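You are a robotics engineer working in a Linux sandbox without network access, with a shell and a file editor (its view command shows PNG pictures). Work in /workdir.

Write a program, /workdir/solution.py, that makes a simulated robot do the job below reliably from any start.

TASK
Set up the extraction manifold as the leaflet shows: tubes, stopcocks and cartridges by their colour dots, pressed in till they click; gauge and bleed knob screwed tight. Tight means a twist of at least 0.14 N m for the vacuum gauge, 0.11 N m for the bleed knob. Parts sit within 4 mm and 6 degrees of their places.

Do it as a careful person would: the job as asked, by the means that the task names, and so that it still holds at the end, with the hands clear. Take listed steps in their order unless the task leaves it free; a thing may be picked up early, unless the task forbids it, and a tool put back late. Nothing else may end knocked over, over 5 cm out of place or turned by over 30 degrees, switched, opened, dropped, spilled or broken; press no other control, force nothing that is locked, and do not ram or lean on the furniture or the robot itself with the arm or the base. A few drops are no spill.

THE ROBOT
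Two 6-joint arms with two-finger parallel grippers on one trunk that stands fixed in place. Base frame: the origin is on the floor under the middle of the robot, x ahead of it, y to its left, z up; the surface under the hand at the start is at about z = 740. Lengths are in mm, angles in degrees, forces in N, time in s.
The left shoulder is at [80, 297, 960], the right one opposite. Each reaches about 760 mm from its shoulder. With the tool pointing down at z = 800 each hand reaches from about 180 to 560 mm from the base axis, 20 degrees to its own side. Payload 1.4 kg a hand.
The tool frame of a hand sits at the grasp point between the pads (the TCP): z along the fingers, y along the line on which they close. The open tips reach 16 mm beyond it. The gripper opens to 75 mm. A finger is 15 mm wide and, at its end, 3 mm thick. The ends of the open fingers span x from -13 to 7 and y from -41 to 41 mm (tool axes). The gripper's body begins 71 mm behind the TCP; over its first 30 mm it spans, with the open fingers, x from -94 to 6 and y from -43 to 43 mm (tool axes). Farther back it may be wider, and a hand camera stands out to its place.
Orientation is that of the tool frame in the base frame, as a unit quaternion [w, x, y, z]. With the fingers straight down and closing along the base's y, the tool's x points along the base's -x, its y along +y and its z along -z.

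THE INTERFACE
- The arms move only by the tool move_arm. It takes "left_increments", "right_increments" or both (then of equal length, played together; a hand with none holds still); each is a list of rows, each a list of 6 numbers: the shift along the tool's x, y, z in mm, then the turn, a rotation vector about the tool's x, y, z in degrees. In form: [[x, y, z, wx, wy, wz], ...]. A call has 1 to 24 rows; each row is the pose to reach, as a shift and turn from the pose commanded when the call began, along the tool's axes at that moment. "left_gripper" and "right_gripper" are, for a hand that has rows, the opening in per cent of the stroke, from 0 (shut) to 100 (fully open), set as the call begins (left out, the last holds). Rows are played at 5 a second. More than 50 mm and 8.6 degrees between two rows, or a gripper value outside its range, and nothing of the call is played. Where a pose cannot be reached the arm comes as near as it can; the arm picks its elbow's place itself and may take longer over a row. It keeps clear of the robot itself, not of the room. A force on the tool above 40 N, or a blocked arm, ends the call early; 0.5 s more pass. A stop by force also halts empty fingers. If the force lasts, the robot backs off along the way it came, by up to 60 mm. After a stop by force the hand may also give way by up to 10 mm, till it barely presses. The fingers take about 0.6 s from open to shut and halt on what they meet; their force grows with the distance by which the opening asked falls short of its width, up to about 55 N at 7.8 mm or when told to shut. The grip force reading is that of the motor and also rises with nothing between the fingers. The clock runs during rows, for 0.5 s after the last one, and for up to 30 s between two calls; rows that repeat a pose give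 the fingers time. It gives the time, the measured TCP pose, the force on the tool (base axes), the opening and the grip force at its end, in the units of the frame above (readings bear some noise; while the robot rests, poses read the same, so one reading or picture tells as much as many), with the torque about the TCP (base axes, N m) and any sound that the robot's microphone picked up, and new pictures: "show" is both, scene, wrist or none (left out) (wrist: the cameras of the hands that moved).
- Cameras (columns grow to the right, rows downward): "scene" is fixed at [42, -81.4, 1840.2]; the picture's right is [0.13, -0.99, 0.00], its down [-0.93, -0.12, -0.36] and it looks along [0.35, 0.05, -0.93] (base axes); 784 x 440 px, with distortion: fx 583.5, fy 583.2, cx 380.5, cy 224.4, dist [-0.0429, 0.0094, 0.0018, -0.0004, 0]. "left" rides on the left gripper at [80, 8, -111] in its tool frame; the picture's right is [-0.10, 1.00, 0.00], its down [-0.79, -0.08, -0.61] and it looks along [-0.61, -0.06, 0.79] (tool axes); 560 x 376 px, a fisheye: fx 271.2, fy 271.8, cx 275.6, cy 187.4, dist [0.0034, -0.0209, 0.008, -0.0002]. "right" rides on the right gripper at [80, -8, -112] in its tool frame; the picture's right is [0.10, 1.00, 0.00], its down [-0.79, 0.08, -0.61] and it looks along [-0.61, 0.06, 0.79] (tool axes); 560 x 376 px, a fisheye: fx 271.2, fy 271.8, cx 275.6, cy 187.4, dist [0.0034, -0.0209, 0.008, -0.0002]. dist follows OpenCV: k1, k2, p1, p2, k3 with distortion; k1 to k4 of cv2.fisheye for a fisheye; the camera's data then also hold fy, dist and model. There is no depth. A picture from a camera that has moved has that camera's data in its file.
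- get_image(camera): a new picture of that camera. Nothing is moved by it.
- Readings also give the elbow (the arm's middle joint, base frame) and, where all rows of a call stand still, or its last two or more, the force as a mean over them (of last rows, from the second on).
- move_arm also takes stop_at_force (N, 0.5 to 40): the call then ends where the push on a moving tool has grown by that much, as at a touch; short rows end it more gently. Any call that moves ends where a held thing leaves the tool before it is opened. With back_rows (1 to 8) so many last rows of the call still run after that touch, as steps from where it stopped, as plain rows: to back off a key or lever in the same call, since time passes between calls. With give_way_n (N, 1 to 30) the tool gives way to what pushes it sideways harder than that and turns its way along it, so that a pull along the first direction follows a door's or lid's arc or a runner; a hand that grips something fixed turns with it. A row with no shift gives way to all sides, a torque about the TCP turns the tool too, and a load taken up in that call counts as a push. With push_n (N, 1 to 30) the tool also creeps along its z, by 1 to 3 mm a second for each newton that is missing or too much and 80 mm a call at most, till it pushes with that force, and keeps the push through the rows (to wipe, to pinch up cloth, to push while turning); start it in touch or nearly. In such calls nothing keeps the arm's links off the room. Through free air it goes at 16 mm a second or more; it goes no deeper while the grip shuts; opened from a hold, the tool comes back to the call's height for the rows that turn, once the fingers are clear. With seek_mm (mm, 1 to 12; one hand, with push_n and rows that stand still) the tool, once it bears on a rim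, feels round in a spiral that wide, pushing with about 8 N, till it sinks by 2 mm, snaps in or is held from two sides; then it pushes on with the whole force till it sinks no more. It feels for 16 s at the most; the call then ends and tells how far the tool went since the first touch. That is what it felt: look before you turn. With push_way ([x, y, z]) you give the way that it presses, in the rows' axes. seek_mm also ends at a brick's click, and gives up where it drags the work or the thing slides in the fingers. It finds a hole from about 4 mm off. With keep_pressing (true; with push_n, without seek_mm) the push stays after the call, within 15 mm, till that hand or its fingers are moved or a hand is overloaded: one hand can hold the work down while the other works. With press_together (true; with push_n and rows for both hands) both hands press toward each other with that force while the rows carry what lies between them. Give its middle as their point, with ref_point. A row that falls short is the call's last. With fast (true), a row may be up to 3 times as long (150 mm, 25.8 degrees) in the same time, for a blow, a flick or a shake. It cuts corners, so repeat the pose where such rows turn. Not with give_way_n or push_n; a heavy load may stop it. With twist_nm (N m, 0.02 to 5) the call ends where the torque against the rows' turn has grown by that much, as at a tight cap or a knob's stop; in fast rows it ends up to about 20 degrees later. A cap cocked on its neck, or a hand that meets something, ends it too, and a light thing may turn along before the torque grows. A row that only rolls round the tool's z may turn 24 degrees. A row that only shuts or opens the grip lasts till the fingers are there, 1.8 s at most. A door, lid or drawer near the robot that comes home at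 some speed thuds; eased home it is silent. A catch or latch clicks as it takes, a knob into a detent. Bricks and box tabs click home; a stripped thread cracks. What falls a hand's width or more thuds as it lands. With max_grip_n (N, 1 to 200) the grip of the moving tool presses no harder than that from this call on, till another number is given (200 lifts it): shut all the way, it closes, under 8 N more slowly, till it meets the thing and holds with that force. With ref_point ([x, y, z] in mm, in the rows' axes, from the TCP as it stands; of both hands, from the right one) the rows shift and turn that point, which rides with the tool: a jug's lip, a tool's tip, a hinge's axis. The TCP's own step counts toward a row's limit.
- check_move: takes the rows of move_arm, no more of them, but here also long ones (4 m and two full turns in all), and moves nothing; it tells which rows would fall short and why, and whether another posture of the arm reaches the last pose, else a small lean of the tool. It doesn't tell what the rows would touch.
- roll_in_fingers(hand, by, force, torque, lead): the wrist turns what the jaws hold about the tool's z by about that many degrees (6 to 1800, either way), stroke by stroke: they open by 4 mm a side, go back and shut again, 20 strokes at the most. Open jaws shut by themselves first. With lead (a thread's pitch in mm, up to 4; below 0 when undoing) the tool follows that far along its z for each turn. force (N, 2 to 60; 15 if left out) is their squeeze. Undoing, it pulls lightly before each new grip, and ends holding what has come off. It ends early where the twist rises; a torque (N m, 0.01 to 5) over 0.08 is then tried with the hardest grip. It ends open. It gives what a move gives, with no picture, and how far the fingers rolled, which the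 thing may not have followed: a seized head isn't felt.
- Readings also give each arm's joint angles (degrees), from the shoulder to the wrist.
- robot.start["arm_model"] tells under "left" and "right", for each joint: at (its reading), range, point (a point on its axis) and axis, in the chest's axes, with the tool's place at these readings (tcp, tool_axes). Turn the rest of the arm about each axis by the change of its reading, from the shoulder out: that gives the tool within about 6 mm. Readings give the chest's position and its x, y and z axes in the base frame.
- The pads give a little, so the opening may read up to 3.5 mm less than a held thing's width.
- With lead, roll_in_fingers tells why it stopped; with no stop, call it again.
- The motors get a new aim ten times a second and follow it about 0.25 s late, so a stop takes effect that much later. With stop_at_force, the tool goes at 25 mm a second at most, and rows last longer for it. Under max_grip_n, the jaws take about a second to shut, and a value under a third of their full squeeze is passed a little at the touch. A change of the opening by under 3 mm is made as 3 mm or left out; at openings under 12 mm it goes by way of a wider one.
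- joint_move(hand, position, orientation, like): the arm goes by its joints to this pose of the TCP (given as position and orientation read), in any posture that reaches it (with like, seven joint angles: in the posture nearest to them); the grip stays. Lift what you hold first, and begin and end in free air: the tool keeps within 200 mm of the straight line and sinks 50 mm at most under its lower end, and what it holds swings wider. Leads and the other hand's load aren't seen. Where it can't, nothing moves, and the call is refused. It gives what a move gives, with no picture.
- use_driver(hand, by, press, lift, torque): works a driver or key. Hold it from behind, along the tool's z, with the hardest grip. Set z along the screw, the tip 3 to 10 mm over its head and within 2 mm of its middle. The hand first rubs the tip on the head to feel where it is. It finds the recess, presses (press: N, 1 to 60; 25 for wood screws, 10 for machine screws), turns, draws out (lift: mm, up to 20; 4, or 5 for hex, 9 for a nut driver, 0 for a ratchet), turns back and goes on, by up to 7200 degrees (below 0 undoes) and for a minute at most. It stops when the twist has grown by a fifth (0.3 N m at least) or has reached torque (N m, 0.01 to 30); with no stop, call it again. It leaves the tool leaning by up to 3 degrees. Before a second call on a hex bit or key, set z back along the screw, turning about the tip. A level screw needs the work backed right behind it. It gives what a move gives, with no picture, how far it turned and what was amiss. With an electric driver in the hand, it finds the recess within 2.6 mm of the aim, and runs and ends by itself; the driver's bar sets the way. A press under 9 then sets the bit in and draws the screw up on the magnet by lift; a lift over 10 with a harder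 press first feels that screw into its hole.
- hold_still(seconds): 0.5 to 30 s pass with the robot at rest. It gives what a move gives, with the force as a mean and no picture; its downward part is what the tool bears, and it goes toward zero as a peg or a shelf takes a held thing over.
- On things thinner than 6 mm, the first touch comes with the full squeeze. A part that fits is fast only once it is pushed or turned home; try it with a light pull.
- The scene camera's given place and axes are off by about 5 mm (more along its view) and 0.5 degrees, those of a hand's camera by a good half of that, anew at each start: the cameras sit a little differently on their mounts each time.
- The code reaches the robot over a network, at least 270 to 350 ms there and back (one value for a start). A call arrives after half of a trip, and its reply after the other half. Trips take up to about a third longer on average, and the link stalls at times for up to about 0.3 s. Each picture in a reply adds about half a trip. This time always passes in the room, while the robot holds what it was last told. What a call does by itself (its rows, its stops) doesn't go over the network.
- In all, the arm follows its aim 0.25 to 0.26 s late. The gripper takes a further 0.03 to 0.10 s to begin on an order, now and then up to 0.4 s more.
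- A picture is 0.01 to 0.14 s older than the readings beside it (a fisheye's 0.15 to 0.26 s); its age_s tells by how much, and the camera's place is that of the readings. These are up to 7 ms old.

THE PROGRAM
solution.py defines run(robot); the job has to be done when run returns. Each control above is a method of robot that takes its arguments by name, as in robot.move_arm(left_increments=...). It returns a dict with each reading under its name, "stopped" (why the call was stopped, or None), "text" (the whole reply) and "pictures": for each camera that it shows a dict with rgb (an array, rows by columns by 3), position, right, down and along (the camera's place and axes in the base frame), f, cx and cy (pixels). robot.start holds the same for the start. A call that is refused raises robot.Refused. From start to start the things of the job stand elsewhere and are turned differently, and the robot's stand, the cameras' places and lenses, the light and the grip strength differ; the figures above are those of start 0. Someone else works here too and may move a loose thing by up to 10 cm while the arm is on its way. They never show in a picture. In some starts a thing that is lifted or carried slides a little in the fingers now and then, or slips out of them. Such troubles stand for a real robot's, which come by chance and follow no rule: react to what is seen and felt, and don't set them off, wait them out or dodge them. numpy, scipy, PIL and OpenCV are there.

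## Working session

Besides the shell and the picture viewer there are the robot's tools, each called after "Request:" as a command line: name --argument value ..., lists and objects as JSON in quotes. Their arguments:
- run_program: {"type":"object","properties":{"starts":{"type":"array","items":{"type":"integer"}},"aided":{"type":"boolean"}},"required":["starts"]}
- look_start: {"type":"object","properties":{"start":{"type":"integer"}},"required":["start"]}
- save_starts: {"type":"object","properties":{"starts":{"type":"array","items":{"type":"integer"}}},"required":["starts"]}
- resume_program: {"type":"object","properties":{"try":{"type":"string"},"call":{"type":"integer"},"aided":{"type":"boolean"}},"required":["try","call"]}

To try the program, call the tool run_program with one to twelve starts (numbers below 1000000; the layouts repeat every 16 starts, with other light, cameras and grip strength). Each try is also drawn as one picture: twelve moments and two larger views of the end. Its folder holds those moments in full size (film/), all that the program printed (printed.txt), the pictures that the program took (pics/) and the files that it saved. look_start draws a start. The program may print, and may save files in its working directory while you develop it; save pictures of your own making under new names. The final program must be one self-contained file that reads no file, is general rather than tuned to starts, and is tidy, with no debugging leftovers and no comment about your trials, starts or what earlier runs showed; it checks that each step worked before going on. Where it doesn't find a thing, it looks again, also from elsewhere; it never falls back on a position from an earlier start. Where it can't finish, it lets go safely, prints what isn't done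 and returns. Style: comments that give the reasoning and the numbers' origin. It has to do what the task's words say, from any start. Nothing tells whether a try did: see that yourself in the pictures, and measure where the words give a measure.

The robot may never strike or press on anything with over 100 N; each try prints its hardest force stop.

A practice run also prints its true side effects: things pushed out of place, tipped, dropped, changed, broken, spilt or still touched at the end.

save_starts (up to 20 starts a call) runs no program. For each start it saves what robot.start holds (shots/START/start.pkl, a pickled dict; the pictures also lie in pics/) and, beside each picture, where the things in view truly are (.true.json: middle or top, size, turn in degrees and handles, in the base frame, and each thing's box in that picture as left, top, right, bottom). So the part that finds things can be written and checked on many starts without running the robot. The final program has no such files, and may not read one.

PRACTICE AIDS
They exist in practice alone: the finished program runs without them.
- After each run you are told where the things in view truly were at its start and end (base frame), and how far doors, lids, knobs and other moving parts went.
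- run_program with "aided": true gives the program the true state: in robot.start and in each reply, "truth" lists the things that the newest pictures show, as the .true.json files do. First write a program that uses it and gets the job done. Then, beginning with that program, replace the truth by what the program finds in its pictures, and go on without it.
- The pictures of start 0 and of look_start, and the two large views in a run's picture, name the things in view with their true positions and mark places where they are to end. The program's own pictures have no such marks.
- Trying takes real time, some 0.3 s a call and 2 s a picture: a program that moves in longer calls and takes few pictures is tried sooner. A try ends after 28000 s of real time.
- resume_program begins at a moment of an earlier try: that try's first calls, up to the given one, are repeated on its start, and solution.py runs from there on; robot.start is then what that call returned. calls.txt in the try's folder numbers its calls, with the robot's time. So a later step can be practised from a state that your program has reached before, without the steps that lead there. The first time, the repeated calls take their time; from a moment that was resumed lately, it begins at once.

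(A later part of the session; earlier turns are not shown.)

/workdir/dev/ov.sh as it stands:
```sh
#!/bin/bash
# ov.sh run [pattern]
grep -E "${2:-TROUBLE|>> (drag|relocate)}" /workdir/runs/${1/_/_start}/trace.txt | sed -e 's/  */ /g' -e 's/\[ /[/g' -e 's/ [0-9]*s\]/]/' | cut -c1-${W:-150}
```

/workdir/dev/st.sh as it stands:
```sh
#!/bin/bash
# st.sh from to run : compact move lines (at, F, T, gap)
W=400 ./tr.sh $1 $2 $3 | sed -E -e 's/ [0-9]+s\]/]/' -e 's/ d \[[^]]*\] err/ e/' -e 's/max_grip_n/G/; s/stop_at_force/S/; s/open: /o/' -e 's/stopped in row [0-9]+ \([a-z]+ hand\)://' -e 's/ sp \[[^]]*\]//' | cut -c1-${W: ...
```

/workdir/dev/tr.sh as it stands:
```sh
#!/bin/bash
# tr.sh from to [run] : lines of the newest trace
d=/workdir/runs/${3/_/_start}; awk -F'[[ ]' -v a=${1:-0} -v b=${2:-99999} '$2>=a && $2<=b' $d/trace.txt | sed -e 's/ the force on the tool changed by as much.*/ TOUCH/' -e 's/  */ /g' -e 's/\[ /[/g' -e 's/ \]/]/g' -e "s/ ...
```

Request:
run_program --starts '[97,99,101,103,104,105,106,109,110,111,98,100]'

```text
start 97: the program ran to its end; ended at 1948 s after 980 calls; force stops 0; side effects: none; picture: runs/034_start97/film.png
truly, at the start (base frame, mm): manifold rack middle [404.0, -276.0, 794.0], turned 4.0 degrees; manifold lid middle [564.0, -378.0, 761.0], turned -172.0 degrees; red collection tube middle [377.0, 203.0, 794.0], turned -95.0 degrees; yellow collection tube middle [369.0, 119.0, 794.0], turned -95.0 degrees; green collection tube middle [385.0, 286.0, 794.0], turned -95.0 degrees; blue collection tube middle [373.0, 161.0, 794.0], turned -95.0 degrees; purple collection tube middle [381.0, 245.0, 794.0], turned -95.0 degrees; red stopcock middle [275.0, 170.0, 779.0], turned -95.0 degrees; red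 extraction cartridge middle [334.0, 249.0, 781.0], turned -95.0 degrees; yellow stopcock middle [287.0, 296.0, 779.0], turned -95.0 degrees; yellow extraction cartridge middle [326.0, 166.0, 781.0], turned -95.0 degrees; green stopcock middle [271.0, 129.0, 779.0], turned -95.0 degrees; green extraction cartridge middle [330.0, 207.0, 781.0], turned -95.0 degrees; blue stopcock middle [283.0, 254.0, 779.0], turned -95.0 degrees; blue extraction cartridge middle [322.0, 124.0, 781.0], turned -95.0 degrees; purple stopcock middle [279.0, 212.0, 779.0], turned -95.0 degrees
truly, at the end (base frame, mm): manifold rack middle [406.0, -87.0, 804.0], turned -86.0 degrees; manifold lid middle [406.0, -89.0, 865.0], turned -86.0 degrees; red collection tube middle [400.0, 3.0, 804.0], turned -156.0 degrees; red stopcock middle [397.0, 0.0, 896.0], turned -85.0 degrees; red extraction cartridge middle [400.0, 1.0, 942.0], turned -159.0 degrees; yellow stopcock middle [399.0, -35.0, 896.0], turned -85.0 degrees; yellow extraction cartridge middle [403.0, -35.0, 942.0], turned -135.0 degrees; green stopcock middle [402.0, -71.0, 896.0], turned -90.0 degrees; green extraction cartridge middle [405.0, -71.0, 942.0], turned -145.0 degrees; blue stopcock middle [404.0, -107.0, 896.0], turned -87.0 degrees; blue extraction cartridge middle [407.0, -107.0, 942.0], turned -70.0 degrees; purple stopcock middle [407.0, -143.0, 896.0], turned -86.0 degrees; purple extraction cartridge middle [410.0, -143.0, 942.0], turned 118.0 degrees; blanking stopper middle [412.0, -179.0, 891.0], turned -141.0 degrees; vacuum gauge middle [310.0, -63.0, 786.0], turned 64.0 degrees; bleed knob middle [315.0, -127.0, 780.0], turned 75.0 degrees
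calls 981 real 3283s cpu 88s troubles 0

start 99: the program ran to its end; ended at 2832 s after 1277 calls; force stops 25, the hardest at 50 N; side effects: spe tube purple is still touched; picture: runs/034_start99/film.png
truly, at the start (base frame, mm): manifold rack middle [409.0, -432.0, 794.0], turned 2.0 degrees; manifold lid middle [599.0, -384.0, 761.0], turned -95.0 degrees; red collection tube middle [586.0, 179.0, 794.0], turned -107.0 degrees; yellow collection tube middle [562.0, 99.0, 794.0], turned -107.0 degrees; green collection tube middle [611.0, 259.0, 794.0], turned -107.0 degrees; blue collection tube middle [574.0, 139.0, 794.0], turned -107.0 degrees; purple collection tube middle [598.0, 219.0, 794.0], turned -107.0 degrees; red stopcock middle [479.0, 168.0, 779.0], turned -107.0 degrees; red extraction cartridge middle [553.0, 233.0, 781.0], turned -107.0 degrees; yellow stopcock middle [516.0, 289.0, 779.0], turned -107.0 degrees; yellow extraction cartridge middle [528.0, 153.0, 781.0], turned -107.0 degrees; green extraction cartridge middle [540.0, 193.0, 781.0], turned -107.0 degrees; blue stopcock middle [504.0, 248.0, 779.0], turned -107.0 degrees; blue extraction cartridge middle [516.0, 113.0, 781.0], turned -107.0 degrees; purple stopcock middle [491.0, 208.0, 779.0], turned -107.0 degrees; purple extraction cartridge middle [448.0, 382.0, 749.0], turned 20.0 degrees
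truly, at the end (base frame, mm): manifold rack middle [276.0, 101.0, 794.0], turned 175.0 degrees; manifold lid middle [599.0, -384.0, 761.0], turned -95.0 degrees; red collection tube middle [530.0, -22.0, 800.0], turned -74.0 degrees; yellow collection tube middle [529.0, -59.0, 800.0], turned -104.0 degrees; green collection tube middle [533.0, -93.0, 800.0], turned 170.0 degrees; blue collection tube middle [532.0, -131.0, 800.0], turned -49.0 degrees; purple collection tube middle [445.0, 203.0, 817.0], turned 13.0 degrees; red stopcock middle [455.0, 187.0, 779.0], turned -114.0 degrees; red extraction cartridge middle [536.0, 242.0, 781.0], turned -114.0 degrees; yellow stopcock middle [507.0, 302.0, 779.0], turned -114.0 degrees; yellow extraction cartridge middle [503.0, 165.0, 781.0], turned -116.0 degrees; green stopcock middle [438.0, 149.0, 779.0], turned -119.0 degrees; green extraction cartridge middle [519.0, 204.0, 781.0], turned -114.0 degrees; blue stopcock middle [490.0, 263.0, 779.0], turned -115.0 degrees; blue extraction cartridge middle [485.0, 129.0, 781.0], turned -115.0 degrees; purple stopcock middle [473.0, 225.0, 779.0], turned -115.0 degrees
cut off by the harness
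calls 1278 real 4687s cpu 229s troubles 21

start 101: the program ran to its end; ended at 1922 s after 957 calls; force stops 0; side effects: none; picture: runs/034_start101/film.png
truly, at the start (base frame, mm): manifold rack middle [279.0, -475.0, 794.0], turned -33.0 degrees; manifold lid middle [500.0, -504.0, 761.0], turned -112.0 degrees; red collection tube middle [539.0, 254.0, 794.0], turned -70.0 degrees; yellow collection tube middle [568.0, 175.0, 794.0], turned -70.0 degrees; green collection tube middle [511.0, 333.0, 794.0], turned -70.0 degrees; blue collection tube middle [554.0, 215.0, 794.0], turned -70.0 degrees; purple collection tube middle [525.0, 294.0, 794.0], turned -70.0 degrees; red stopcock middle [460.0, 181.0, 779.0], turned -70.0 degrees; red extraction cartridge middle [480.0, 277.0, 781.0], turned -70.0 degrees; yellow stopcock middle [417.0, 299.0, 779.0], turned -70.0 degrees; yellow extraction cartridge middle [509.0, 198.0, 781.0], turned -70.0 degrees; green stopcock middle [475.0, 141.0, 779.0], turned -70.0 degrees; green extraction cartridge middle [494.0, 238.0, 781.0], turned -70.0 degrees; blue stopcock middle [432.0, 260.0, 779.0], turned -70.0 degrees; blue extraction cartridge middle [523.0, 5.0, 749.0], turned 172.0 degrees; purple stopcock middle [446.0, 220.0, 779.0], turned -70.0 degrees
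truly, at the end (base frame, mm): manifold rack middle [407.0, -94.0, 804.0], turned -96.0 degrees; manifold lid middle [406.0, -94.0, 865.0], turned -97.0 degrees; red stopcock middle [414.0, -4.0, 896.0], turned -96.0 degrees; red extraction cartridge middle [418.0, -5.0, 942.0], turned -137.0 degrees; yellow stopcock middle [410.0, -40.0, 896.0], turned -95.0 degrees; yellow extraction cartridge middle [413.0, -40.0, 942.0], turned -128.0 degrees; green stopcock middle [405.0, -76.0, 896.0], turned -96.0 degrees; green extraction cartridge middle [409.0, -76.0, 942.0], turned -162.0 degrees; blue stopcock middle [401.0, -111.0, 896.0], turned -96.0 degrees; blue extraction cartridge middle [404.0, -112.0, 942.0], turned 146.0 degrees; purple stopcock middle [397.0, -147.0, 896.0], turned -94.0 degrees; purple extraction cartridge middle [400.0, -147.0, 942.0], turned -120.0 degrees; blanking stopper middle [396.0, -183.0, 891.0], turned -107.0 degrees; vacuum gauge middle [318.0, -52.0, 786.0], turned 122.0 degrees; bleed knob middle [310.0, -115.0, 780.0], turned -4.0 degrees; impinger head middle [365.0, -900.0, 812.0], turned -6.0 degrees
calls 958 real 3435s cpu 110s troubles 2

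start 103: the program ran to its end; ended at 1865 s after 885 calls; force stops 0; side effects: none; picture: runs/034_start103/film.png
truly, at the start (base frame, mm): manifold rack middle [265.0, -474.0, 794.0], turned 167.0 degrees; manifold lid middle [463.0, -386.0, 761.0], turned -85.0 degrees; red collection tube middle [376.0, 185.0, 794.0], turned -117.0 degrees; yellow collection tube middle [338.0, 110.0, 794.0], turned -117.0 degrees; green collection tube middle [414.0, 260.0, 794.0], turned -117.0 degrees; blue collection tube middle [357.0, 147.0, 794.0], turned -117.0 degrees; purple collection tube middle [395.0, 222.0, 794.0], turned -117.0 degrees; red stopcock middle [268.0, 192.0, 779.0], turned -117.0 degrees; red extraction cartridge middle [352.0, 244.0, 781.0], turned -117.0 degrees; yellow stopcock middle [325.0, 305.0, 779.0], turned -117.0 degrees; yellow extraction cartridge middle [314.0, 169.0, 781.0], turned -117.0 degrees; green stopcock middle [250.0, 155.0, 779.0], turned -117.0 degrees; green extraction cartridge middle [333.0, 206.0, 781.0], turned -117.0 degrees; blue stopcock middle [306.0, 267.0, 779.0], turned -117.0 degrees; blue extraction cartridge middle [295.0, 131.0, 781.0], turned -117.0 degrees; purple stopcock middle [287.0, 230.0, 779.0], turned -117.0 degrees
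truly, at the end (base frame, mm): manifold rack middle [416.0, -119.0, 804.0], turned -92.0 degrees; manifold lid middle [414.0, -121.0, 865.0], turned -92.0 degrees; red collection tube middle [420.0, -30.0, 804.0], turned 168.0 degrees; red stopcock middle [414.0, -31.0, 896.0], turned -91.0 degrees; red extraction cartridge middle [418.0, -31.0, 942.0], turned -164.0 degrees; yellow stopcock middle [413.0, -67.0, 896.0], turned -91.0 degrees; yellow extraction cartridge middle [416.0, -67.0, 942.0], turned -98.0 degrees; green stopcock middle [412.0, -103.0, 896.0], turned -91.0 degrees; green extraction cartridge middle [415.0, -103.0, 942.0], turned -92.0 degrees; blue stopcock middle [410.0, -139.0, 896.0], turned -91.0 degrees; blue extraction cartridge middle [414.0, -139.0, 942.0], turned -107.0 degrees; purple stopcock middle [409.0, -175.0, 896.0], turned -92.0 degrees; purple extraction cartridge middle [413.0, -175.0, 942.0], turned -143.0 degrees; blanking stopper middle [411.0, -211.0, 891.0], turned -167.0 degrees; vacuum gauge middle [322.0, -85.0, 786.0], turned 115.0 degrees; bleed knob middle [320.0, -149.0, 780.0], turned 11.0 degrees
calls 886 real 3207s cpu 77s troubles 0

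start 104: the program ran to its end; ended at 1731 s after 807 calls; force stops 0; side effects: none; picture: runs/034_start104/film.png
truly, at the start (base frame, mm): manifold rack middle [543.0, -366.0, 794.0], turned 174.0 degrees; manifold lid middle [561.0, -587.0, 761.0], turned 163.0 degrees; red collection tube middle [562.0, 151.0, 794.0], turned -90.0 degrees; yellow collection tube middle [562.0, 67.0, 794.0], turned -90.0 degrees; green collection tube middle [563.0, 235.0, 794.0], turned -90.0 degrees; blue collection tube middle [562.0, 109.0, 794.0], turned -90.0 degrees; purple collection tube middle [563.0, 193.0, 794.0], turned -90.0 degrees; red stopcock middle [463.0, 110.0, 779.0], turned -90.0 degrees; red extraction cartridge middle [515.0, 194.0, 781.0], turned -90.0 degrees; yellow stopcock middle [464.0, 236.0, 779.0], turned -90.0 degrees; yellow extraction cartridge middle [514.0, 110.0, 781.0], turned -90.0 degrees; green stopcock middle [462.0, 68.0, 779.0], turned -90.0 degrees; green extraction cartridge middle [514.0, 152.0, 781.0], turned -90.0 degrees; blue stopcock middle [463.0, 194.0, 779.0], turned -90.0 degrees; blue extraction cartridge middle [514.0, 68.0, 781.0], turned -90.0 degrees; purple stopcock middle [463.0, 152.0, 779.0], turned -90.0 degrees
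truly, at the end (base frame, mm): manifold rack middle [538.0, -175.0, 804.0], turned -94.0 degrees; manifold lid middle [537.0, -177.0, 865.0], turned -94.0 degrees; red stopcock middle [540.0, -87.0, 896.0], turned -93.0 degrees; red extraction cartridge middle [544.0, -88.0, 942.0], turned -119.0 degrees; yellow stopcock middle [537.0, -123.0, 896.0], turned -93.0 degrees; yellow extraction cartridge middle [541.0, -123.0, 942.0], turned -113.0 degrees; green stopcock middle [535.0, -159.0, 896.0], turned -94.0 degrees; green extraction cartridge middle [538.0, -159.0, 942.0], turned -118.0 degrees; blue stopcock middle [533.0, -195.0, 896.0], turned -93.0 degrees; blue extraction cartridge middle [536.0, -195.0, 942.0], turned -154.0 degrees; purple stopcock middle [531.0, -230.0, 896.0], turned -93.0 degrees; purple extraction cartridge middle [534.0, -231.0, 943.0], turned 54.0 degrees; blanking stopper middle [532.0, -267.0, 891.0], turned -123.0 degrees; vacuum gauge middle [446.0, -138.0, 786.0], turned -91.0 degrees; bleed knob middle [442.0, -202.0, 780.0], turned -164.0 degrees; gauge holder middle [330.0, -280.0, 748.0], turned -99.0 degrees
calls 808 real 2980s cpu 94s troubles 1

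start 105: the program ran to its end; ended at 1805 s after 822 calls; force stops 0; side effects: none; picture: runs/034_start105/film.png
truly, at the start (base frame, mm): manifold rack middle [408.0, -457.0, 794.0], turned -163.0 degrees; manifold lid middle [651.0, -383.0, 761.0], turned -93.0 degrees; red collection tube middle [428.0, 171.0, 794.0], turned -94.0 degrees; yellow collection tube middle [422.0, 87.0, 794.0], turned -94.0 degrees; green collection tube middle [435.0, 255.0, 794.0], turned -94.0 degrees; blue collection tube middle [425.0, 129.0, 794.0], turned -94.0 degrees; purple collection tube middle [432.0, 213.0, 794.0], turned -94.0 degrees; red stopcock middle [326.0, 137.0, 779.0], turned -94.0 degrees; red extraction cartridge middle [384.0, 217.0, 781.0], turned -94.0 degrees; yellow stopcock middle [336.0, 262.0, 779.0], turned -94.0 degrees; yellow extraction cartridge middle [377.0, 133.0, 781.0], turned -94.0 degrees; green stopcock middle [323.0, 95.0, 779.0], turned -94.0 degrees; green extraction cartridge middle [381.0, 175.0, 781.0], turned -94.0 degrees; blue stopcock middle [333.0, 220.0, 779.0], turned -94.0 degrees; blue extraction cartridge middle [374.0, 91.0, 781.0], turned -94.0 degrees; purple stopcock middle [329.0, 178.0, 779.0], turned -94.0 degrees
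truly, at the end (base frame, mm): manifold rack middle [517.0, -107.0, 804.0], turned -84.0 degrees; manifold lid middle [517.0, -108.0, 865.0], turned -84.0 degrees; red collection tube middle [508.0, -17.0, 804.0], turned -59.0 degrees; red stopcock middle [505.0, -19.0, 896.0], turned -83.0 degrees; red extraction cartridge middle [509.0, -19.0, 942.0], turned -118.0 degrees; yellow stopcock middle [508.0, -55.0, 896.0], turned -83.0 degrees; yellow extraction cartridge middle [512.0, -54.0, 942.0], turned -119.0 degrees; green stopcock middle [512.0, -90.0, 896.0], turned -84.0 degrees; green extraction cartridge middle [516.0, -90.0, 942.0], turned -123.0 degrees; blue stopcock middle [516.0, -126.0, 896.0], turned -85.0 degrees; blue extraction cartridge middle [519.0, -126.0, 942.0], turned -127.0 degrees; purple stopcock middle [520.0, -162.0, 896.0], turned -84.0 degrees; purple extraction cartridge middle [523.0, -162.0, 942.0], turned 147.0 degrees; blanking stopper middle [527.0, -197.0, 891.0], turned -139.0 degrees; vacuum gauge middle [421.0, -85.0, 786.0], turned -89.0 degrees; bleed knob middle [427.0, -149.0, 780.0], turned 97.0 degrees
calls 823 real 3091s cpu 105s troubles 2

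start 106: the program ran to its end; ended at 1565 s after 756 calls; force stops 0; side effects: none; picture: runs/034_start106/film.png
truly, at the start (base frame, mm): manifold rack middle [459.0, -393.0, 794.0], turned -92.0 degrees; manifold lid middle [595.0, -300.0, 761.0], turned -109.0 degrees; red collection tube middle [520.0, 315.0, 794.0], turned -84.0 degrees; yellow collection tube middle [529.0, 231.0, 794.0], turned -84.0 degrees; green collection tube middle [512.0, 398.0, 794.0], turned -84.0 degrees; blue collection tube middle [525.0, 273.0, 794.0], turned -84.0 degrees; purple collection tube middle [516.0, 356.0, 794.0], turned -84.0 degrees; red stopcock middle [426.0, 263.0, 779.0], turned -84.0 degrees; red extraction cartridge middle [468.0, 352.0, 781.0], turned -84.0 degrees; yellow stopcock middle [413.0, 388.0, 779.0], turned -84.0 degrees; yellow extraction cartridge middle [477.0, 268.0, 781.0], turned -84.0 degrees; green stopcock middle [430.0, 221.0, 779.0], turned -84.0 degrees; green extraction cartridge middle [472.0, 310.0, 781.0], turned -84.0 degrees; blue stopcock middle [417.0, 346.0, 779.0], turned -84.0 degrees; blue extraction cartridge middle [608.0, 150.0, 749.0], turned 21.0 degrees; purple stopcock middle [421.0, 305.0, 779.0], turned -84.0 degrees
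truly, at the end (base frame, mm): manifold rack middle [540.0, -28.0, 804.0], turned -92.0 degrees; manifold lid middle [541.0, -29.0, 865.0], turned -92.0 degrees; red stopcock middle [541.0, 61.0, 896.0], turned -92.0 degrees; red extraction cartridge middle [545.0, 60.0, 942.0], turned -117.0 degrees; yellow stopcock middle [540.0, 25.0, 896.0], turned -95.0 degrees; yellow extraction cartridge middle [543.0, 24.0, 942.0], turned -111.0 degrees; green stopcock middle [538.0, -11.0, 896.0], turned -92.0 degrees; green extraction cartridge middle [542.0, -11.0, 942.0], turned -122.0 degrees; blue stopcock middle [537.0, -47.0, 896.0], turned -93.0 degrees; blue extraction cartridge middle [540.0, -47.0, 942.0], turned 80.0 degrees; purple stopcock middle [535.0, -83.0, 896.0], turned -92.0 degrees; purple extraction cartridge middle [539.0, -83.0, 942.0], turned -138.0 degrees; blanking stopper middle [537.0, -119.0, 891.0], turned -117.0 degrees; vacuum gauge middle [449.0, 7.0, 786.0], turned -90.0 degrees; bleed knob middle [447.0, -57.0, 780.0], turned -147.0 degrees; impinger bottle middle [442.0, -825.0, 788.0], turned -92.0 degrees
calls 757 real 2771s cpu 92s troubles 0

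start 109: the program ran to its end; ended at 1472 s after 707 calls; force stops 0; side effects: none; picture: runs/034_start109/film.png
truly, at the start (base frame, mm): manifold rack middle [407.0, -270.0, 794.0], turned -80.0 degrees; manifold lid middle [566.0, -225.0, 761.0], turned -110.0 degrees; red collection tube middle [461.0, 364.0, 794.0], turned -88.0 degrees; yellow collection tube middle [464.0, 280.0, 794.0], turned -88.0 degrees; green collection tube middle [457.0, 448.0, 794.0], turned -88.0 degrees; blue collection tube middle [462.0, 322.0, 794.0], turned -88.0 degrees; purple collection tube middle [459.0, 406.0, 794.0], turned -88.0 degrees; red stopcock middle [363.0, 318.0, 779.0], turned -88.0 degrees; red extraction cartridge middle [411.0, 404.0, 781.0], turned -88.0 degrees; yellow stopcock middle [358.0, 444.0, 779.0], turned -88.0 degrees; yellow extraction cartridge middle [414.0, 320.0, 781.0], turned -88.0 degrees; green stopcock middle [365.0, 276.0, 779.0], turned -88.0 degrees; green extraction cartridge middle [413.0, 362.0, 781.0], turned -88.0 degrees; blue stopcock middle [360.0, 402.0, 779.0], turned -88.0 degrees; blue extraction cartridge middle [416.0, 278.0, 781.0], turned -88.0 degrees; purple stopcock middle [361.0, 360.0, 779.0], turned -88.0 degrees
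truly, at the end (base frame, mm): manifold rack middle [460.0, 74.0, 804.0], turned -84.0 degrees; manifold lid middle [459.0, 71.0, 865.0], turned -84.0 degrees; red collection tube middle [450.0, 163.0, 804.0], turned -179.0 degrees; red stopcock middle [446.0, 160.0, 896.0], turned -83.0 degrees; red extraction cartridge middle [450.0, 160.0, 942.0], turned 178.0 degrees; yellow stopcock middle [450.0, 125.0, 896.0], turned -85.0 degrees; yellow extraction cartridge middle [454.0, 125.0, 942.0], turned -146.0 degrees; green stopcock middle [454.0, 89.0, 896.0], turned -82.0 degrees; green extraction cartridge middle [457.0, 89.0, 942.0], turned -146.0 degrees; blue stopcock middle [458.0, 53.0, 896.0], turned -83.0 degrees; blue extraction cartridge middle [461.0, 53.0, 942.0], turned -150.0 degrees; purple stopcock middle [462.0, 17.0, 896.0], turned -83.0 degrees; purple extraction cartridge middle [465.0, 18.0, 942.0], turned 105.0 degrees; blanking stopper middle [469.0, -18.0, 891.0], turned -139.0 degrees; vacuum gauge middle [363.0, 94.0, 786.0], turned -143.0 degrees; bleed knob middle [370.0, 30.0, 780.0], turned -143.0 degrees
calls 708 real 2551s cpu 81s troubles 0

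start 110: the program ran to its end; ended at 1678 s after 779 calls; force stops 0; side effects: none; picture: runs/034_start110/film.png
truly, at the start (base frame, mm): manifold rack middle [469.0, -501.0, 794.0], turned -71.0 degrees; manifold lid middle [687.0, -449.0, 761.0], turned 46.0 degrees; red collection tube middle [546.0, 224.0, 794.0], turned -88.0 degrees; yellow collection tube middle [549.0, 140.0, 794.0], turned -88.0 degrees; green collection tube middle [542.0, 308.0, 794.0], turned -88.0 degrees; blue collection tube middle [547.0, 182.0, 794.0], turned -88.0 degrees; purple collection tube middle [544.0, 266.0, 794.0], turned -88.0 degrees; red stopcock middle [448.0, 178.0, 779.0], turned -88.0 degrees; red extraction cartridge middle [496.0, 264.0, 781.0], turned -88.0 degrees; yellow stopcock middle [443.0, 304.0, 779.0], turned -88.0 degrees; yellow extraction cartridge middle [499.0, 180.0, 781.0], turned -88.0 degrees; green stopcock middle [450.0, 137.0, 779.0], turned -88.0 degrees; green extraction cartridge middle [498.0, 222.0, 781.0], turned -88.0 degrees; blue stopcock middle [445.0, 262.0, 779.0], turned -88.0 degrees; blue extraction cartridge middle [501.0, 139.0, 781.0], turned -88.0 degrees; purple stopcock middle [446.0, 220.0, 779.0], turned -88.0 degrees
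truly, at the end (base frame, mm): manifold rack middle [511.0, -84.0, 804.0], turned -83.0 degrees; manifold lid middle [511.0, -86.0, 865.0], turned -83.0 degrees; red collection tube middle [499.0, 6.0, 804.0], turned -163.0 degrees; red stopcock middle [497.0, 3.0, 896.0], turned -82.0 degrees; red extraction cartridge middle [501.0, 3.0, 942.0], turned -133.0 degrees; yellow stopcock middle [501.0, -33.0, 896.0], turned -82.0 degrees; yellow extraction cartridge middle [505.0, -33.0, 942.0], turned -114.0 degrees; green stopcock middle [505.0, -69.0, 896.0], turned -85.0 degrees; green extraction cartridge middle [509.0, -69.0, 942.0], turned -134.0 degrees; blue stopcock middle [510.0, -104.0, 896.0], turned -84.0 degrees; blue extraction cartridge middle [513.0, -104.0, 942.0], turned -133.0 degrees; purple stopcock middle [514.0, -140.0, 896.0], turned -84.0 degrees; purple extraction cartridge middle [517.0, -140.0, 942.0], turned 113.0 degrees; blanking stopper middle [521.0, -176.0, 891.0], turned -103.0 degrees; vacuum gauge middle [414.0, -64.0, 786.0], turned -59.0 degrees; bleed knob middle [421.0, -128.0, 780.0], turned -87.0 degrees
calls 780 real 2879s cpu 97s troubles 2

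start 111: the program ran to its end; ended at 1941 s after 1012 calls; force stops 0; side effects: none; picture: runs/034_start111/film.png
truly, at the start (base frame, mm): manifold rack middle [344.0, -433.0, 794.0], turned 95.0 degrees; manifold lid middle [517.0, -518.0, 761.0], turned 87.0 degrees; red collection tube middle [335.0, 123.0, 794.0], turned -122.0 degrees; yellow collection tube middle [290.0, 52.0, 794.0], turned -122.0 degrees; green collection tube middle [379.0, 194.0, 794.0], turned -122.0 degrees; blue collection tube middle [312.0, 88.0, 794.0], turned -122.0 degrees; purple collection tube middle [357.0, 159.0, 794.0], turned -122.0 degrees; red stopcock middle [228.0, 141.0, 779.0], turned -122.0 degrees; red extraction cartridge middle [316.0, 184.0, 781.0], turned -122.0 degrees; yellow stopcock middle [295.0, 247.0, 779.0], turned -122.0 degrees; yellow extraction cartridge middle [272.0, 113.0, 781.0], turned -122.0 degrees; green stopcock middle [206.0, 105.0, 779.0], turned -122.0 degrees; green extraction cartridge middle [294.0, 149.0, 781.0], turned -122.0 degrees; blue stopcock middle [273.0, 212.0, 779.0], turned -122.0 degrees; blue extraction cartridge middle [249.0, 78.0, 781.0], turned -122.0 degrees; purple stopcock middle [251.0, 176.0, 779.0], turned -122.0 degrees
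truly, at the end (base frame, mm): manifold rack middle [391.0, -179.0, 804.0], turned -92.0 degrees; manifold lid middle [392.0, -180.0, 865.0], turned -92.0 degrees; red collection tube middle [393.0, -91.0, 804.0], turned 179.0 degrees; red stopcock middle [391.0, -90.0, 896.0], turned -92.0 degrees; red extraction cartridge middle [394.0, -91.0, 942.0], turned -152.0 degrees; yellow stopcock middle [390.0, -126.0, 896.0], turned -90.0 degrees; yellow extraction cartridge middle [394.0, -126.0, 942.0], turned -101.0 degrees; green stopcock middle [389.0, -162.0, 896.0], turned -93.0 degrees; green extraction cartridge middle [392.0, -162.0, 942.0], turned -107.0 degrees; blue stopcock middle [388.0, -198.0, 896.0], turned -93.0 degrees; blue extraction cartridge middle [391.0, -198.0, 942.0], turned -106.0 degrees; purple stopcock middle [387.0, -234.0, 896.0], turned -89.0 degrees; purple extraction cartridge middle [390.0, -234.0, 942.0], turned 16.0 degrees; blanking stopper middle [389.0, -270.0, 891.0], turned -112.0 degrees; vacuum gauge middle [299.0, -145.0, 786.0], turned 12.0 degrees; bleed knob middle [297.0, -209.0, 780.0], turned -20.0 degrees
calls 1013 real 3283s cpu 103s troubles 1

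start 98: the program ran to its end; ended at 1591 s after 760 calls; force stops 0; side effects: none; picture: runs/034_start98/film.png
truly, at the start (base frame, mm): manifold rack middle [392.0, -434.0, 794.0], turned -84.0 degrees; manifold lid middle [640.0, -442.0, 761.0], turned 157.0 degrees; red collection tube middle [532.0, 219.0, 794.0], turned -70.0 degrees; yellow collection tube middle [561.0, 140.0, 794.0], turned -70.0 degrees; green collection tube middle [504.0, 298.0, 794.0], turned -70.0 degrees; blue collection tube middle [547.0, 180.0, 794.0], turned -70.0 degrees; purple collection tube middle [518.0, 259.0, 794.0], turned -70.0 degrees; red stopcock middle [453.0, 146.0, 779.0], turned -70.0 degrees; red extraction cartridge middle [473.0, 242.0, 781.0], turned -70.0 degrees; yellow stopcock middle [411.0, 264.0, 779.0], turned -70.0 degrees; yellow extraction cartridge middle [502.0, 163.0, 781.0], turned -70.0 degrees; green stopcock middle [468.0, 106.0, 779.0], turned -70.0 degrees; green extraction cartridge middle [487.0, 203.0, 781.0], turned -70.0 degrees; blue stopcock middle [425.0, 225.0, 779.0], turned -70.0 degrees; blue extraction cartridge middle [516.0, 124.0, 781.0], turned -70.0 degrees; purple stopcock middle [439.0, 185.0, 779.0], turned -70.0 degrees
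truly, at the end (base frame, mm): manifold rack middle [469.0, -111.0, 804.0], turned -96.0 degrees; manifold lid middle [469.0, -112.0, 865.0], turned -96.0 degrees; red stopcock middle [476.0, -22.0, 896.0], turned -96.0 degrees; red extraction cartridge middle [479.0, -23.0, 942.0], turned -118.0 degrees; yellow stopcock middle [472.0, -58.0, 896.0], turned -96.0 degrees; yellow extraction cartridge middle [475.0, -58.0, 942.0], turned -108.0 degrees; green stopcock middle [468.0, -93.0, 896.0], turned -98.0 degrees; green extraction cartridge middle [471.0, -94.0, 942.0], turned -151.0 degrees; blue stopcock middle [464.0, -129.0, 896.0], turned -97.0 degrees; blue extraction cartridge middle [467.0, -130.0, 942.0], turned -142.0 degrees; purple stopcock middle [460.0, -165.0, 896.0], turned -97.0 degrees; purple extraction cartridge middle [463.0, -165.0, 942.0], turned 147.0 degrees; blanking stopper middle [459.0, -201.0, 891.0], turned -56.0 degrees; vacuum gauge middle [380.0, -69.0, 786.0], turned 142.0 degrees; bleed knob middle [373.0, -132.0, 780.0], turned -145.0 degrees; gauge holder middle [270.0, -274.0, 748.0], turned -97.0 degrees
calls 761 real 2772s cpu 91s troubles 1

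start 100: the program ran to its end; ended at 1702 s after 815 calls; force stops 0; side effects: none; picture: runs/034_start100/film.png
truly, at the start (base frame, mm): manifold rack middle [405.0, -302.0, 794.0], turned -91.0 degrees; manifold lid middle [579.0, -323.0, 761.0], turned 62.0 degrees; red collection tube middle [465.0, 335.0, 794.0], turned -81.0 degrees; yellow collection tube middle [478.0, 252.0, 794.0], turned -81.0 degrees; green collection tube middle [452.0, 418.0, 794.0], turned -81.0 degrees; blue collection tube middle [471.0, 294.0, 794.0], turned -81.0 degrees; purple collection tube middle [458.0, 377.0, 794.0], turned -81.0 degrees; red stopcock middle [373.0, 278.0, 779.0], turned -81.0 degrees; red extraction cartridge middle [411.0, 369.0, 781.0], turned -81.0 degrees; yellow stopcock middle [354.0, 403.0, 779.0], turned -81.0 degrees; yellow extraction cartridge middle [424.0, 286.0, 781.0], turned -81.0 degrees; green stopcock middle [380.0, 237.0, 779.0], turned -81.0 degrees; green extraction cartridge middle [417.0, 328.0, 781.0], turned -81.0 degrees; blue stopcock middle [360.0, 361.0, 779.0], turned -81.0 degrees; blue extraction cartridge middle [430.0, 245.0, 781.0], turned -81.0 degrees; purple stopcock middle [367.0, 320.0, 779.0], turned -81.0 degrees
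truly, at the end (base frame, mm): manifold rack middle [508.0, 8.0, 804.0], turned -91.0 degrees; manifold lid middle [507.0, 6.0, 865.0], turned -92.0 degrees; red collection tube middle [511.0, 97.0, 804.0], turned -176.0 degrees; red stopcock middle [506.0, 96.0, 896.0], turned -91.0 degrees; red extraction cartridge middle [510.0, 95.0, 942.0], turned -152.0 degrees; yellow stopcock middle [505.0, 60.0, 896.0], turned -90.0 degrees; yellow extraction cartridge middle [509.0, 59.0, 942.0], turned -142.0 degrees; green stopcock middle [504.0, 24.0, 896.0], turned -92.0 degrees; green extraction cartridge middle [507.0, 23.0, 942.0], turned -153.0 degrees; blue stopcock middle [503.0, -12.0, 896.0], turned -90.0 degrees; blue extraction cartridge middle [506.0, -12.0, 942.0], turned -147.0 degrees; purple stopcock middle [502.0, -48.0, 896.0], turned -91.0 degrees; purple extraction cartridge middle [505.0, -49.0, 942.0], turned 121.0 degrees; blanking stopper middle [504.0, -84.0, 891.0], turned -117.0 degrees; vacuum gauge middle [414.0, 40.0, 786.0], turned 164.0 degrees; bleed knob middle [413.0, -24.0, 780.0], turned -141.0 degrees
calls 816 real 2976s cpu 95s troubles 0
```

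```bash
cd /workdir/dev; ./ov.sh 034_99 'TROUBLE|>> (drag|relocate|seize|put|release)|found' | head -70
```

```text
[45] found tank in 3 129 0.96 [532.2 -128.7 740. ] [-0. 0. 1.] -92.3
[45] found stand in 3 78 1.0 [344.7 -304.8 740. ] [0. -0. 1.] -92.4
[45] found rack in 11 110 0.97 [396.8 -435. 740. ] [-0. 0. 1.] 2.4
[45] found lid in 13 151 0.97 [586.7 -387.8 739.9] [0. -0. 1.] -94.9
[45] found tray in 33 195 1.0 [518.7 174.7 740. ] [0. -0. 1.] -106.4
[45] found leaflet in 41 53 0.91 [698.7 -139.3 740. ] [0. -0. 1.] -84.8
[79] found gauge in 79 44 0.66 [672.6 -42.4 761. ] [-0.6 -0.8 -0. ] 53.2
[85] found knob in 85 48 0.96 [328.1 -169.7 740. ] [0. -0. 1.] 0.0
[89] found purple cartridge in 89 52 0.96 [470.3 392.8 747.3] [-0.9 -0.3 0. ] -160.0
[89] >> seize gauge@bench[673.8 -41.8 761.3] right lean-40 tilt20 h30
[94] >> relocate gauge
[112] found gauge in 105 52 0.72 [634. -89.2 740. ] [-0. -0. 1.] -0.0
[112] TROUBLE the gauge was not seen where it had been
[112] >> seize gauge@bench[635.1 -89.9 739.9] right lean45 tilt0 h30
[120] >> relocate gauge
[134] found gauge in 129 63 0.74 [637.4 -89.5 740. ] [-0. 0. 1.] 0.0
[134] TROUBLE the gauge was not seen where it had been
[134] >> seize gauge@bench[636.4 -90.8 739.4] right lean45 tilt0 h30
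[142] >> put gauge@tank[-32. -93.3 27.5]
[160] >> release off [-3. -1.7 2.6] tilt 1.2
[198] >> seize knob@bench[327.4 -172.1 740. ] right lean25 tilt0 h22
[206] >> put knob@tank[32. -93.3 32. ]
[220] >> release off [0.2 0.4 0.8] tilt 1.1
[269] >> seize rack@bench[395.7 -437.5 740.5] right lean-10 tilt0 h97
[279] >> put rack@bench[415. -405. 740.]
[290] >> release off [-1.6 0.2 0.2] tilt 0.1
[292] >> seize rack@bench[413.4 -404.8 740. ] right lean25 tilt0 h97
[300] >> put rack@tank[0. 0. 10.]
[340] >> release off [-2.5 0.1 0.6] tilt 0.1
[343] >> seize purple tube@tray[-63. 48. 4.] left lean35 tilt0 h93
[353] >> put purple tube@rack[-54. 0. 4.]
[365] >> release off [0.8 0.1 -2.9] tilt 0.1
[367] >> seize purple tube@rack[-54. 0. 4.] right lean20 tilt0 h90
[377] >> put purple tube@rack[54. 0. 4.]
[380] TROUBLE the right arm was stopped on its way
[380] >> put purple tube@rack[54. 0. 4.]
[381] TROUBLE the right arm was stopped on its way
[381] >> put purple tube@rack[-54. 0. 4.]
[384] TROUBLE the right arm was stopped on its way
[393] >> relocate purple tube
[472] found purple tube in 470 22 0.67 [298.1 38.9 779.3] [-0.9 -0.4 -0.2] 23.3
[472] >> seize purple tube@bench[309.7 36.2 778.9] left lean-90 tilt0 h93
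[477] >> relocate purple tube
[490] found purple tube in 490 24 0.67 [313.7 36.8 781.4] [-1. -0.2 -0.2] 10.0
[490] TROUBLE the purple tube was not seen where it had been
[490] >> seize purple tube@bench[314.9 34.2 774.7] left lean-90 tilt0 h93
[497] >> put purple tube@bench[350. -103.3 748. ]
[591] TROUBLE the purple tube does not go in
[591] >> put purple tube@bench[350. -43.3 748. ]
[682] TROUBLE the purple tube does not go in
[682] >> put purple tube@bench[383.3 20. 748. ]
[774] TROUBLE the purple tube does not go in
[778] >> relocate purple tube
[785] found purple tube in 783 21 0.75 [349.9 97.7 735.4] [-0.4 -0.6 0.7] -124.3
[785] >> seize purple tube@bench[351.4 99.5 733.5] right lean15 tilt0 h90
[788] >> relocate purple tube
[799] found purple tube in 794 27 0.73 [344.9 -19.2 751.6] [-0.2 0.9 0.3] 101.6
[799] TROUBLE the purple tube was not seen where it had been
[799] >> seize purple tube@bench[344.2 -19.1 752.9] right lean60 tilt0 h93
[801] TROUBLE the purple tube is not quite where it seemed
[801] >> seize purple tube@bench[340.7 -22.9 757.6] left lean-25 tilt0 h90
[813] >> put purple tube@tray[-105. 0. 4.]
[903] TROUBLE the purple tube does not go in
[903] >> put purple tube@tray[-105. 0. 4.]
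[993] TROUBLE the purple tube does not go in
[1002] >> relocate purple tube
[1016] found purple tube in 1004 25 0.69 [351.6 167.2 777. ] [-0.3 0.9 -0.4] -72.8
[1016] >> seize purple tube@bench[333.5 167.6 796.1] left lean-90 tilt0 h50
[1021] >> relocate purple tube
[1036] found purple tube in 1036 31 0.84 [322.3 159.9 777.8] [-0. 0.9 -0.4] -87.7
```

View /workdir/runs/034_start99/film.png

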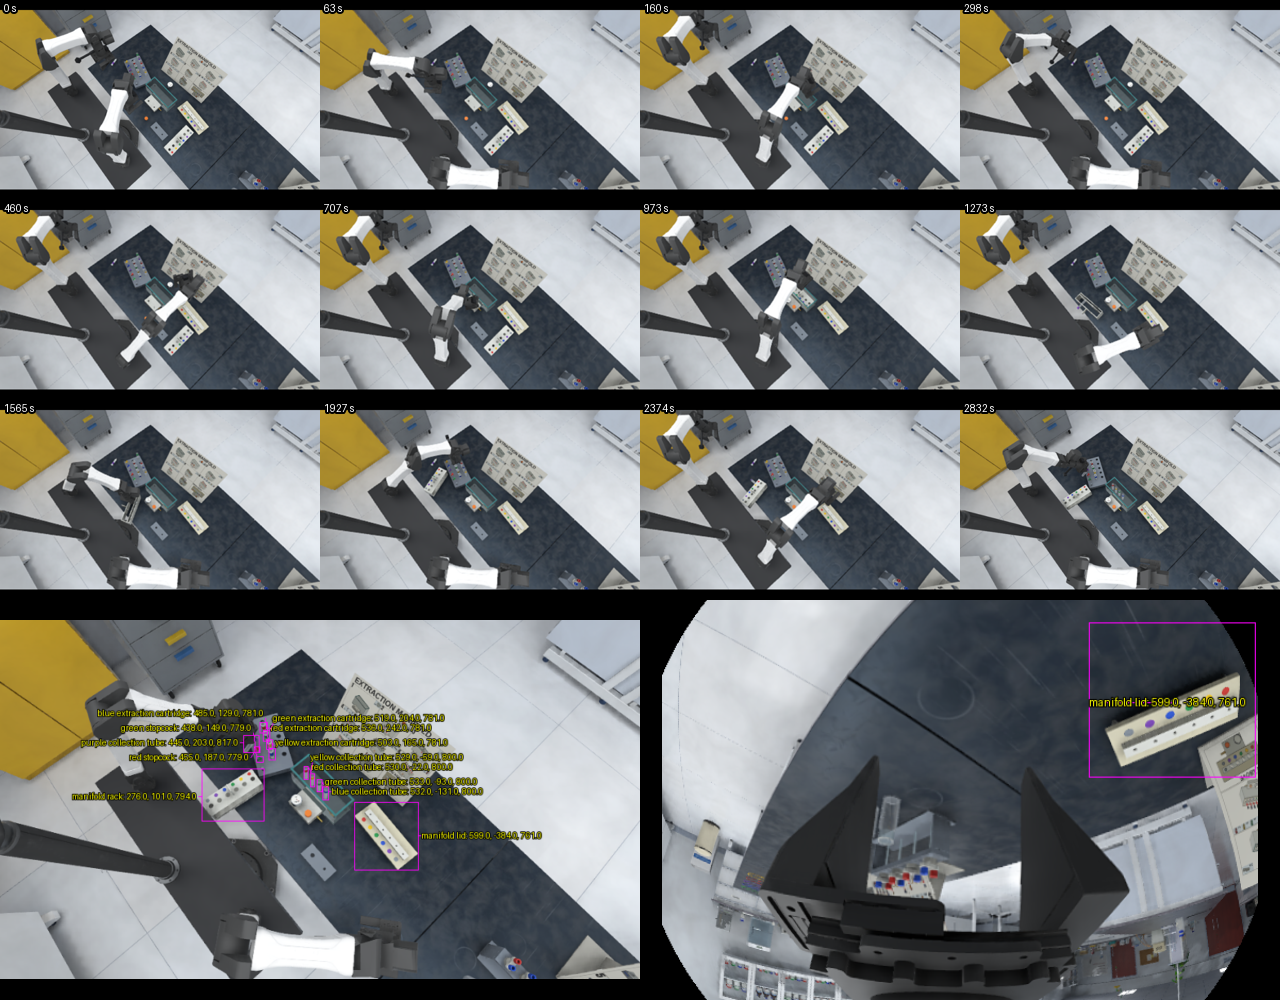

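```bash
cd /workdir/dev; W=200 ./st.sh 346 393 034_99
```

```text
[346] l 23 e [-2.1 -2.2 1.1] 0.3 at [577.6 221.2 888.] F [-1.4 0.6 1.3] T [1 4 -2] gap 31.7 {o32.0}
[347] l 2 e [-1.4 -0.3 1.5] 0.2 at [579.5 214.2 886.4] F [-1.4 1.4 0.9] T [1 2 -1] gap 31.7 {o32.0}
[348] look l d [-0.9 0.6 -0.3 -0.1 -0. -0.1] tray:258/91 leaflet:62/87
[349] l 3 e [0.5 -0.7 0.] 0.2 at [581.4 214.4 875.9] F [1. 0. 1.2] T [2 0 1] gap 31.7 
[350] l 3 e [-0.2 0.1 0.2] 0.3 at [580.6 214.8 862.3] F [1.4 -0.6 0.] T [0 -2 -1] gap 31.7 
[351] l 5 e [0.7 -0.2 1.2] 0.3 at [581.6 214.9 845.3] F [0.8 -0.4 0.1] T [0 3 -1] gap 31.7 {S: 6}
[352] l 1 e [0.5 -0.1 0.7] 0.3 at [581.4 214.9 844.8] F [-0.1 0.4 0.9] T [0 3 3] gap 15.0 {G: 200, o0.0}
[353] l 6 e [-0.7 0.4 -2.8] 0.1 at [580.6 215.1 882.9] F [-0.7 -0.5 -0.5] T [2 -4 -1] gap 14.7 
[353] >> put purple tube@rack[-54. 0. 4.]
[354] l 8 e [-1.3 -1.7 2.2] 0.5 at [632.9 229.8 951.8] F [-1.3 -0.5 -0.3] T [0 -2 3] gap 14.7 
[355] l 15 e [-1. 0.7 -2.1] 0.5 at [478.9 -32.8 995.] F [-2.1 1.7 -1.7] T [-2 -2 0] gap 14.7 
[356] l 5 e [0.4 -0.9 1.2] 0.4 at [513.8 -59.8 963.2] F [2.3 -1. 0.1] T [-1 -1 -2] gap 14.7 
[357] l 4 e [-0.2 -0.2 -1.8] 0.4 at [512.5 -59.8 925.4] F [1.5 -2. 0.9] T [2 0 2] gap 14.7 
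[358] look l d [-0.1 -2.3 0.5 0.1 0. 0.2] lid:161/86 rack:108/85 tank:143/97 stand:70/100 leaflet:41/69 HELD [0.6 -0.1 0.5 0. -0.1 0.] 28 0.97
[359] l 1 e [-0.6 -0.5 -0.3] 0.3 at [511.8 -59.7 923.7] F [3.1 -2.4 0.5] T [1 2 0] gap 14.7 
[360] look l d [0.1 2.1 0.3 -0.1 -0. -0.1] lid:149/80 rack:109/84 tank:144/97 stand:68/100 leaflet:41/68 HELD [0.6 -0.1 0.5 0. 0.6 0.] 26 0.9
[361] l 4 e [-0.2 0.8 -0.6] 0.4 at [512.2 -58.4 916.8] F [3.4 -1.7 -0.6] T [-2 0 -1] gap 14.7 {S: 8}
[362] l 2 e [0.9 -0.5 2.1] 0.4 at [512.8 -60.3 916.9] F [-2.3 1.4 -1.2] T [-1 0 -2] gap 14.7 {S: 8}
[362] offset [0.9 -1.7 61.]
[363] l 2 e [0.4 0. 1.4] 0.2 at [512.1 -59.9 915.9] F [-0.7 -0.3 -0.1] T [2 0 -2] gap 14.7 {S: 8}
[363] offset [-0.3 -0.9 59.9]
[364] l 2 e [-0.9 -0.5 -1.8] 0.3 at [512.1 -58.8 912.3] F [0.5 -1.5 -0.9] T [3 1 0] gap 14.7 {S: 8}
[364] offset [-0.6 0.5 56.3]
[365] l 14 e [1.3 0.9 1.2] 0.2 at [513.1 -58.9 853.1] F [-0.5 0.5 3.5] T [4 8 3] gap 14.7 {S: 6}
[365] offset [0.8 0.1 -2.9]
[365] offset [0.8 0.1 -2.9]
[365] >> release off [0.8 0.1 -2.9] tilt 0.1
[366] l 1 e [1.1 1.5 0.5] 0.1 at [512.5 -58.7 852.4] F [-0.3 -0.7 -0.2] T [2 2 1] gap 27.7 {o28.0}
[367] l 9 e [-0.8 -1.3 -0.5] 0.3 at [512. -59.7 922.9] F [-1.5 1.3 -1.5] T [-2 -4 -3] gap 27.7 
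[367] >> seize purple tube@rack[-54. 0. 4.] right lean20 tilt0 h90
[368] l 23 e [-1.8 -0.1 -0.3] 0.4 at [458.1 446.2 972.3] F [2.3 0.5 0.2] T [2 1 1] gap 27.7 
[369] l 15 e [-0.7 0.1 -0.1] 0.4 at [275.3 557.5 976.5] F [0.4 0.6 0.] T [2 -3 4] gap 27.7 
[370] r 23 e [1.2 0.7 3.5] 0.5 at [534.4 -186.9 945.7] F [-2. -1. -0.7] T [0 -3 -4] gap 32.6 {o32.0}
[371] r 9 e [-0.4 0.2 0.9] 0.4 at [513.8 -63.6 923.3] F [3.1 1. 0.5] T [0 -1 -4] gap 32.6 {o32.0}
[372] look r d [-0.2 -0.7 -0.2 0. 0. 0.] tray:455/84 rack:75/74 tank:86/100 leaflet:62/97
[373] r 3 e [1.3 0.2 1.2] 0.2 at [515.5 -63.5 914.5] F [2.2 2. 0.5] T [-1 3 2] gap 32.6 
[374] r 8 e [-1.1 0.4 -2.3] 0.4 at [513.2 -63.4 867.1] F [1.6 0.5 0.1] T [2 -1 1] gap 32.6 
[375] r 4 e [-0.4 0.4 1.5] 0.1 at [513.8 -63.4 852.8] F [0.7 -0.1 0.5] T [1 -1 -3] gap 32.6 {S: 6}
[376] r 1 e [0.6 0.9 2.9] 0.1 at [514.8 -63. 854.2] F [1.6 0.5 4.] T [-1 5 -1] gap 15.0 {G: 200, o0.0}
[377] r 9 e [-0.6 -0.1 -1.] 0.2 at [514.2 -63.1 924.2] F [-2.9 -0.6 -2.8] T [8 -1 0] gap 15.0 
[377] >> put purple tube@rack[54. 0. 4.]
[378] r 8 e [5.7 2.7 -1.8] 1.4 at [474.7 -83.8 1048.] F [1.3 0.7 -1.3] T [13 -5 -1] gap 14.7 
[379] r 8 e [-3.8 3.4 8.1] 1.4 at [511.1 -167.9 966.9] F [-3.4 0.8 7.5] T [-10 4 -1] gap 14.7 
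[380] r 4 e [-1.7 4.8 42.8] 3.9 at [513.2 -166.6 965.9] F [-3.5 -0.2 10.5] T [-4 18 0] gap 14.5  the force on the tool passed its limit at 48 N (the readings are from after the stop); the commanded po
[380] TROUBLE the right arm was stopped on its way
[380] >> put purple tube@rack[54. 0. 4.]
[381] r 4 e [-0.8 4.9 43.1] 4.3 at [514.1 -166.2 966.2] F [-2.6 0.3 7.7] T [3 -6 -1] gap 14.5  the force on the tool passed its limit at 50 N (the readings are from after the stop); the commanded pose
[381] TROUBLE the right arm was stopped on its way
[381] >> put purple tube@rack[-54. 0. 4.]
[382] r 5 e [-2. -0.8 -7.5] 1.1 at [512. -144.5 984.] F [-3.1 -0.7 -2.9] T [6 -2 2] gap 14.5 
[383] r 6 e [-0.8 -0.9 -4.1] 1.2 at [513.1 -87.1 987.3] F [-1.2 -0.8 -2.] T [8 -2 0] gap 14.5 
[384] r 5 e [-3.6 -14.4 43.] 3.7 at [510.3 -77.8 966.5] F [-4.6 -2.1 5.6] T [24 -24 -6] gap 14.5  the force on the tool passed its limit at 47 N (the readings are from after the stop); the commanded p
[384] TROUBLE the right arm was stopped on its way
[385] r 5 e [-4.2 0.2 -5.6] 1.9 at [464.7 -87.2 986.2] F [2. 0.9 -1.3] T [7 -3 1] gap 14.5 
[386] r 5 e [-2.6 -0.2 -2.2] 1.3 at [427.6 -77.9 989.4] F [1.5 0.5 -1.7] T [11 -1 3] gap 14.5 
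[387] r 10 e [19. -6.4 13.5] 7.1 at [360. 6. 881.3] F [-1.7 -0.2 15.7] T [-118 -74 -11] gap 15.4 
[388] r 18 e [25.7 17.3 35.8] 9.7 at [367.7 29.1 866.3] F [-0.8 1.5 4.9] T [-44 -29 5] gap 16.5 {S: 6}  TOUCH
[389] r 16 e [37.5 27.2 37.] 13.8 at [379.3 39.6 866.7] F [0.1 1.3 4.6] T [-37 -31 14] gap 15.0 {S: 11}  TOUCH
[390] r 1 e [4.7 3.4 -1.1] 1.7 at [383.7 43.5 865.2] F [-1.8 -0.3 3.2] T [-38 -13 3] gap 15.0 
[391] r 1 e [-0.2 1.6 -6.3] 0.8 at [378.7 41.6 860.2] F [0.4 0.7 -0.5] T [-1 -1 3] gap 74.8 {o75.0}
[392] r 1 e [-0.9 1.5 -5.9] 0.8 at [377.8 43. 854.3] F [-1.3 0.1 0.5] T [0 -1 3] gap 74.8 
[393] r 3 e [0.5 0.9 -3.] 0.1 at [378.4 43.9 872.4] F [0.5 0.4 -0.6] T [1 0 0] gap 74.8 
[393] >> relocate purple tube
[393] >> inspect purple tube [394.3 49.6] missed 0
```

```bash
cd /workdir/runs/034_start99; ls f03[4-9]*.jpg; cat /workdir/dev/mo.py
```

```text
f0343.jpg
f0348.jpg
f0358.jpg
f0360.jpg
f0372.jpg
f0399.jpg
import sys,glob,cv2,numpy as np
# mo.py run cols scale n1 n2 ... : montage of overlay pictures (r prefix = raw)
d='/workdir/runs/'+sys.argv[1].replace('_','_start'); cols=int(sys.argv[2]); crop=sys.argv[3]; ims=[]
for a in sys.argv[4:]:
    if a[0]=='r':
        im=cv2.imread(sorted(glob.glob(f'{d}/pics/{int(a[1:]):03d}_*.png'))[0]); im=cv2.resize(im[::-1,::-1] if im.shape[1]==560 else im,(1120,752),interpolation=cv2.INTER_CUBIC)
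    else: im=cv2.imread(f'{d}/f{int(a):04d}.jpg')
    if im is None: continue
    im=cv2.resize(im[260:752,280:840],None,fx=.7,fy=.7,interpolation=cv2.INTER_AREA) if crop=='c' else cv2.resize(im,None,fx=float(crop),fy=float(crop),interpolation=cv2.INTER_AREA)
    cv2.putText(im,a,(4,18),0,.6,(0,255,255),2); ims.append(im)
while len(ims)%cols: ims.append(0*ims[0])
cv2.imwrite('/workdir/v/a.png',np.vstack([np.hstack(ims[i:i+cols]) for i in range(0,len(ims),cols)]))
```

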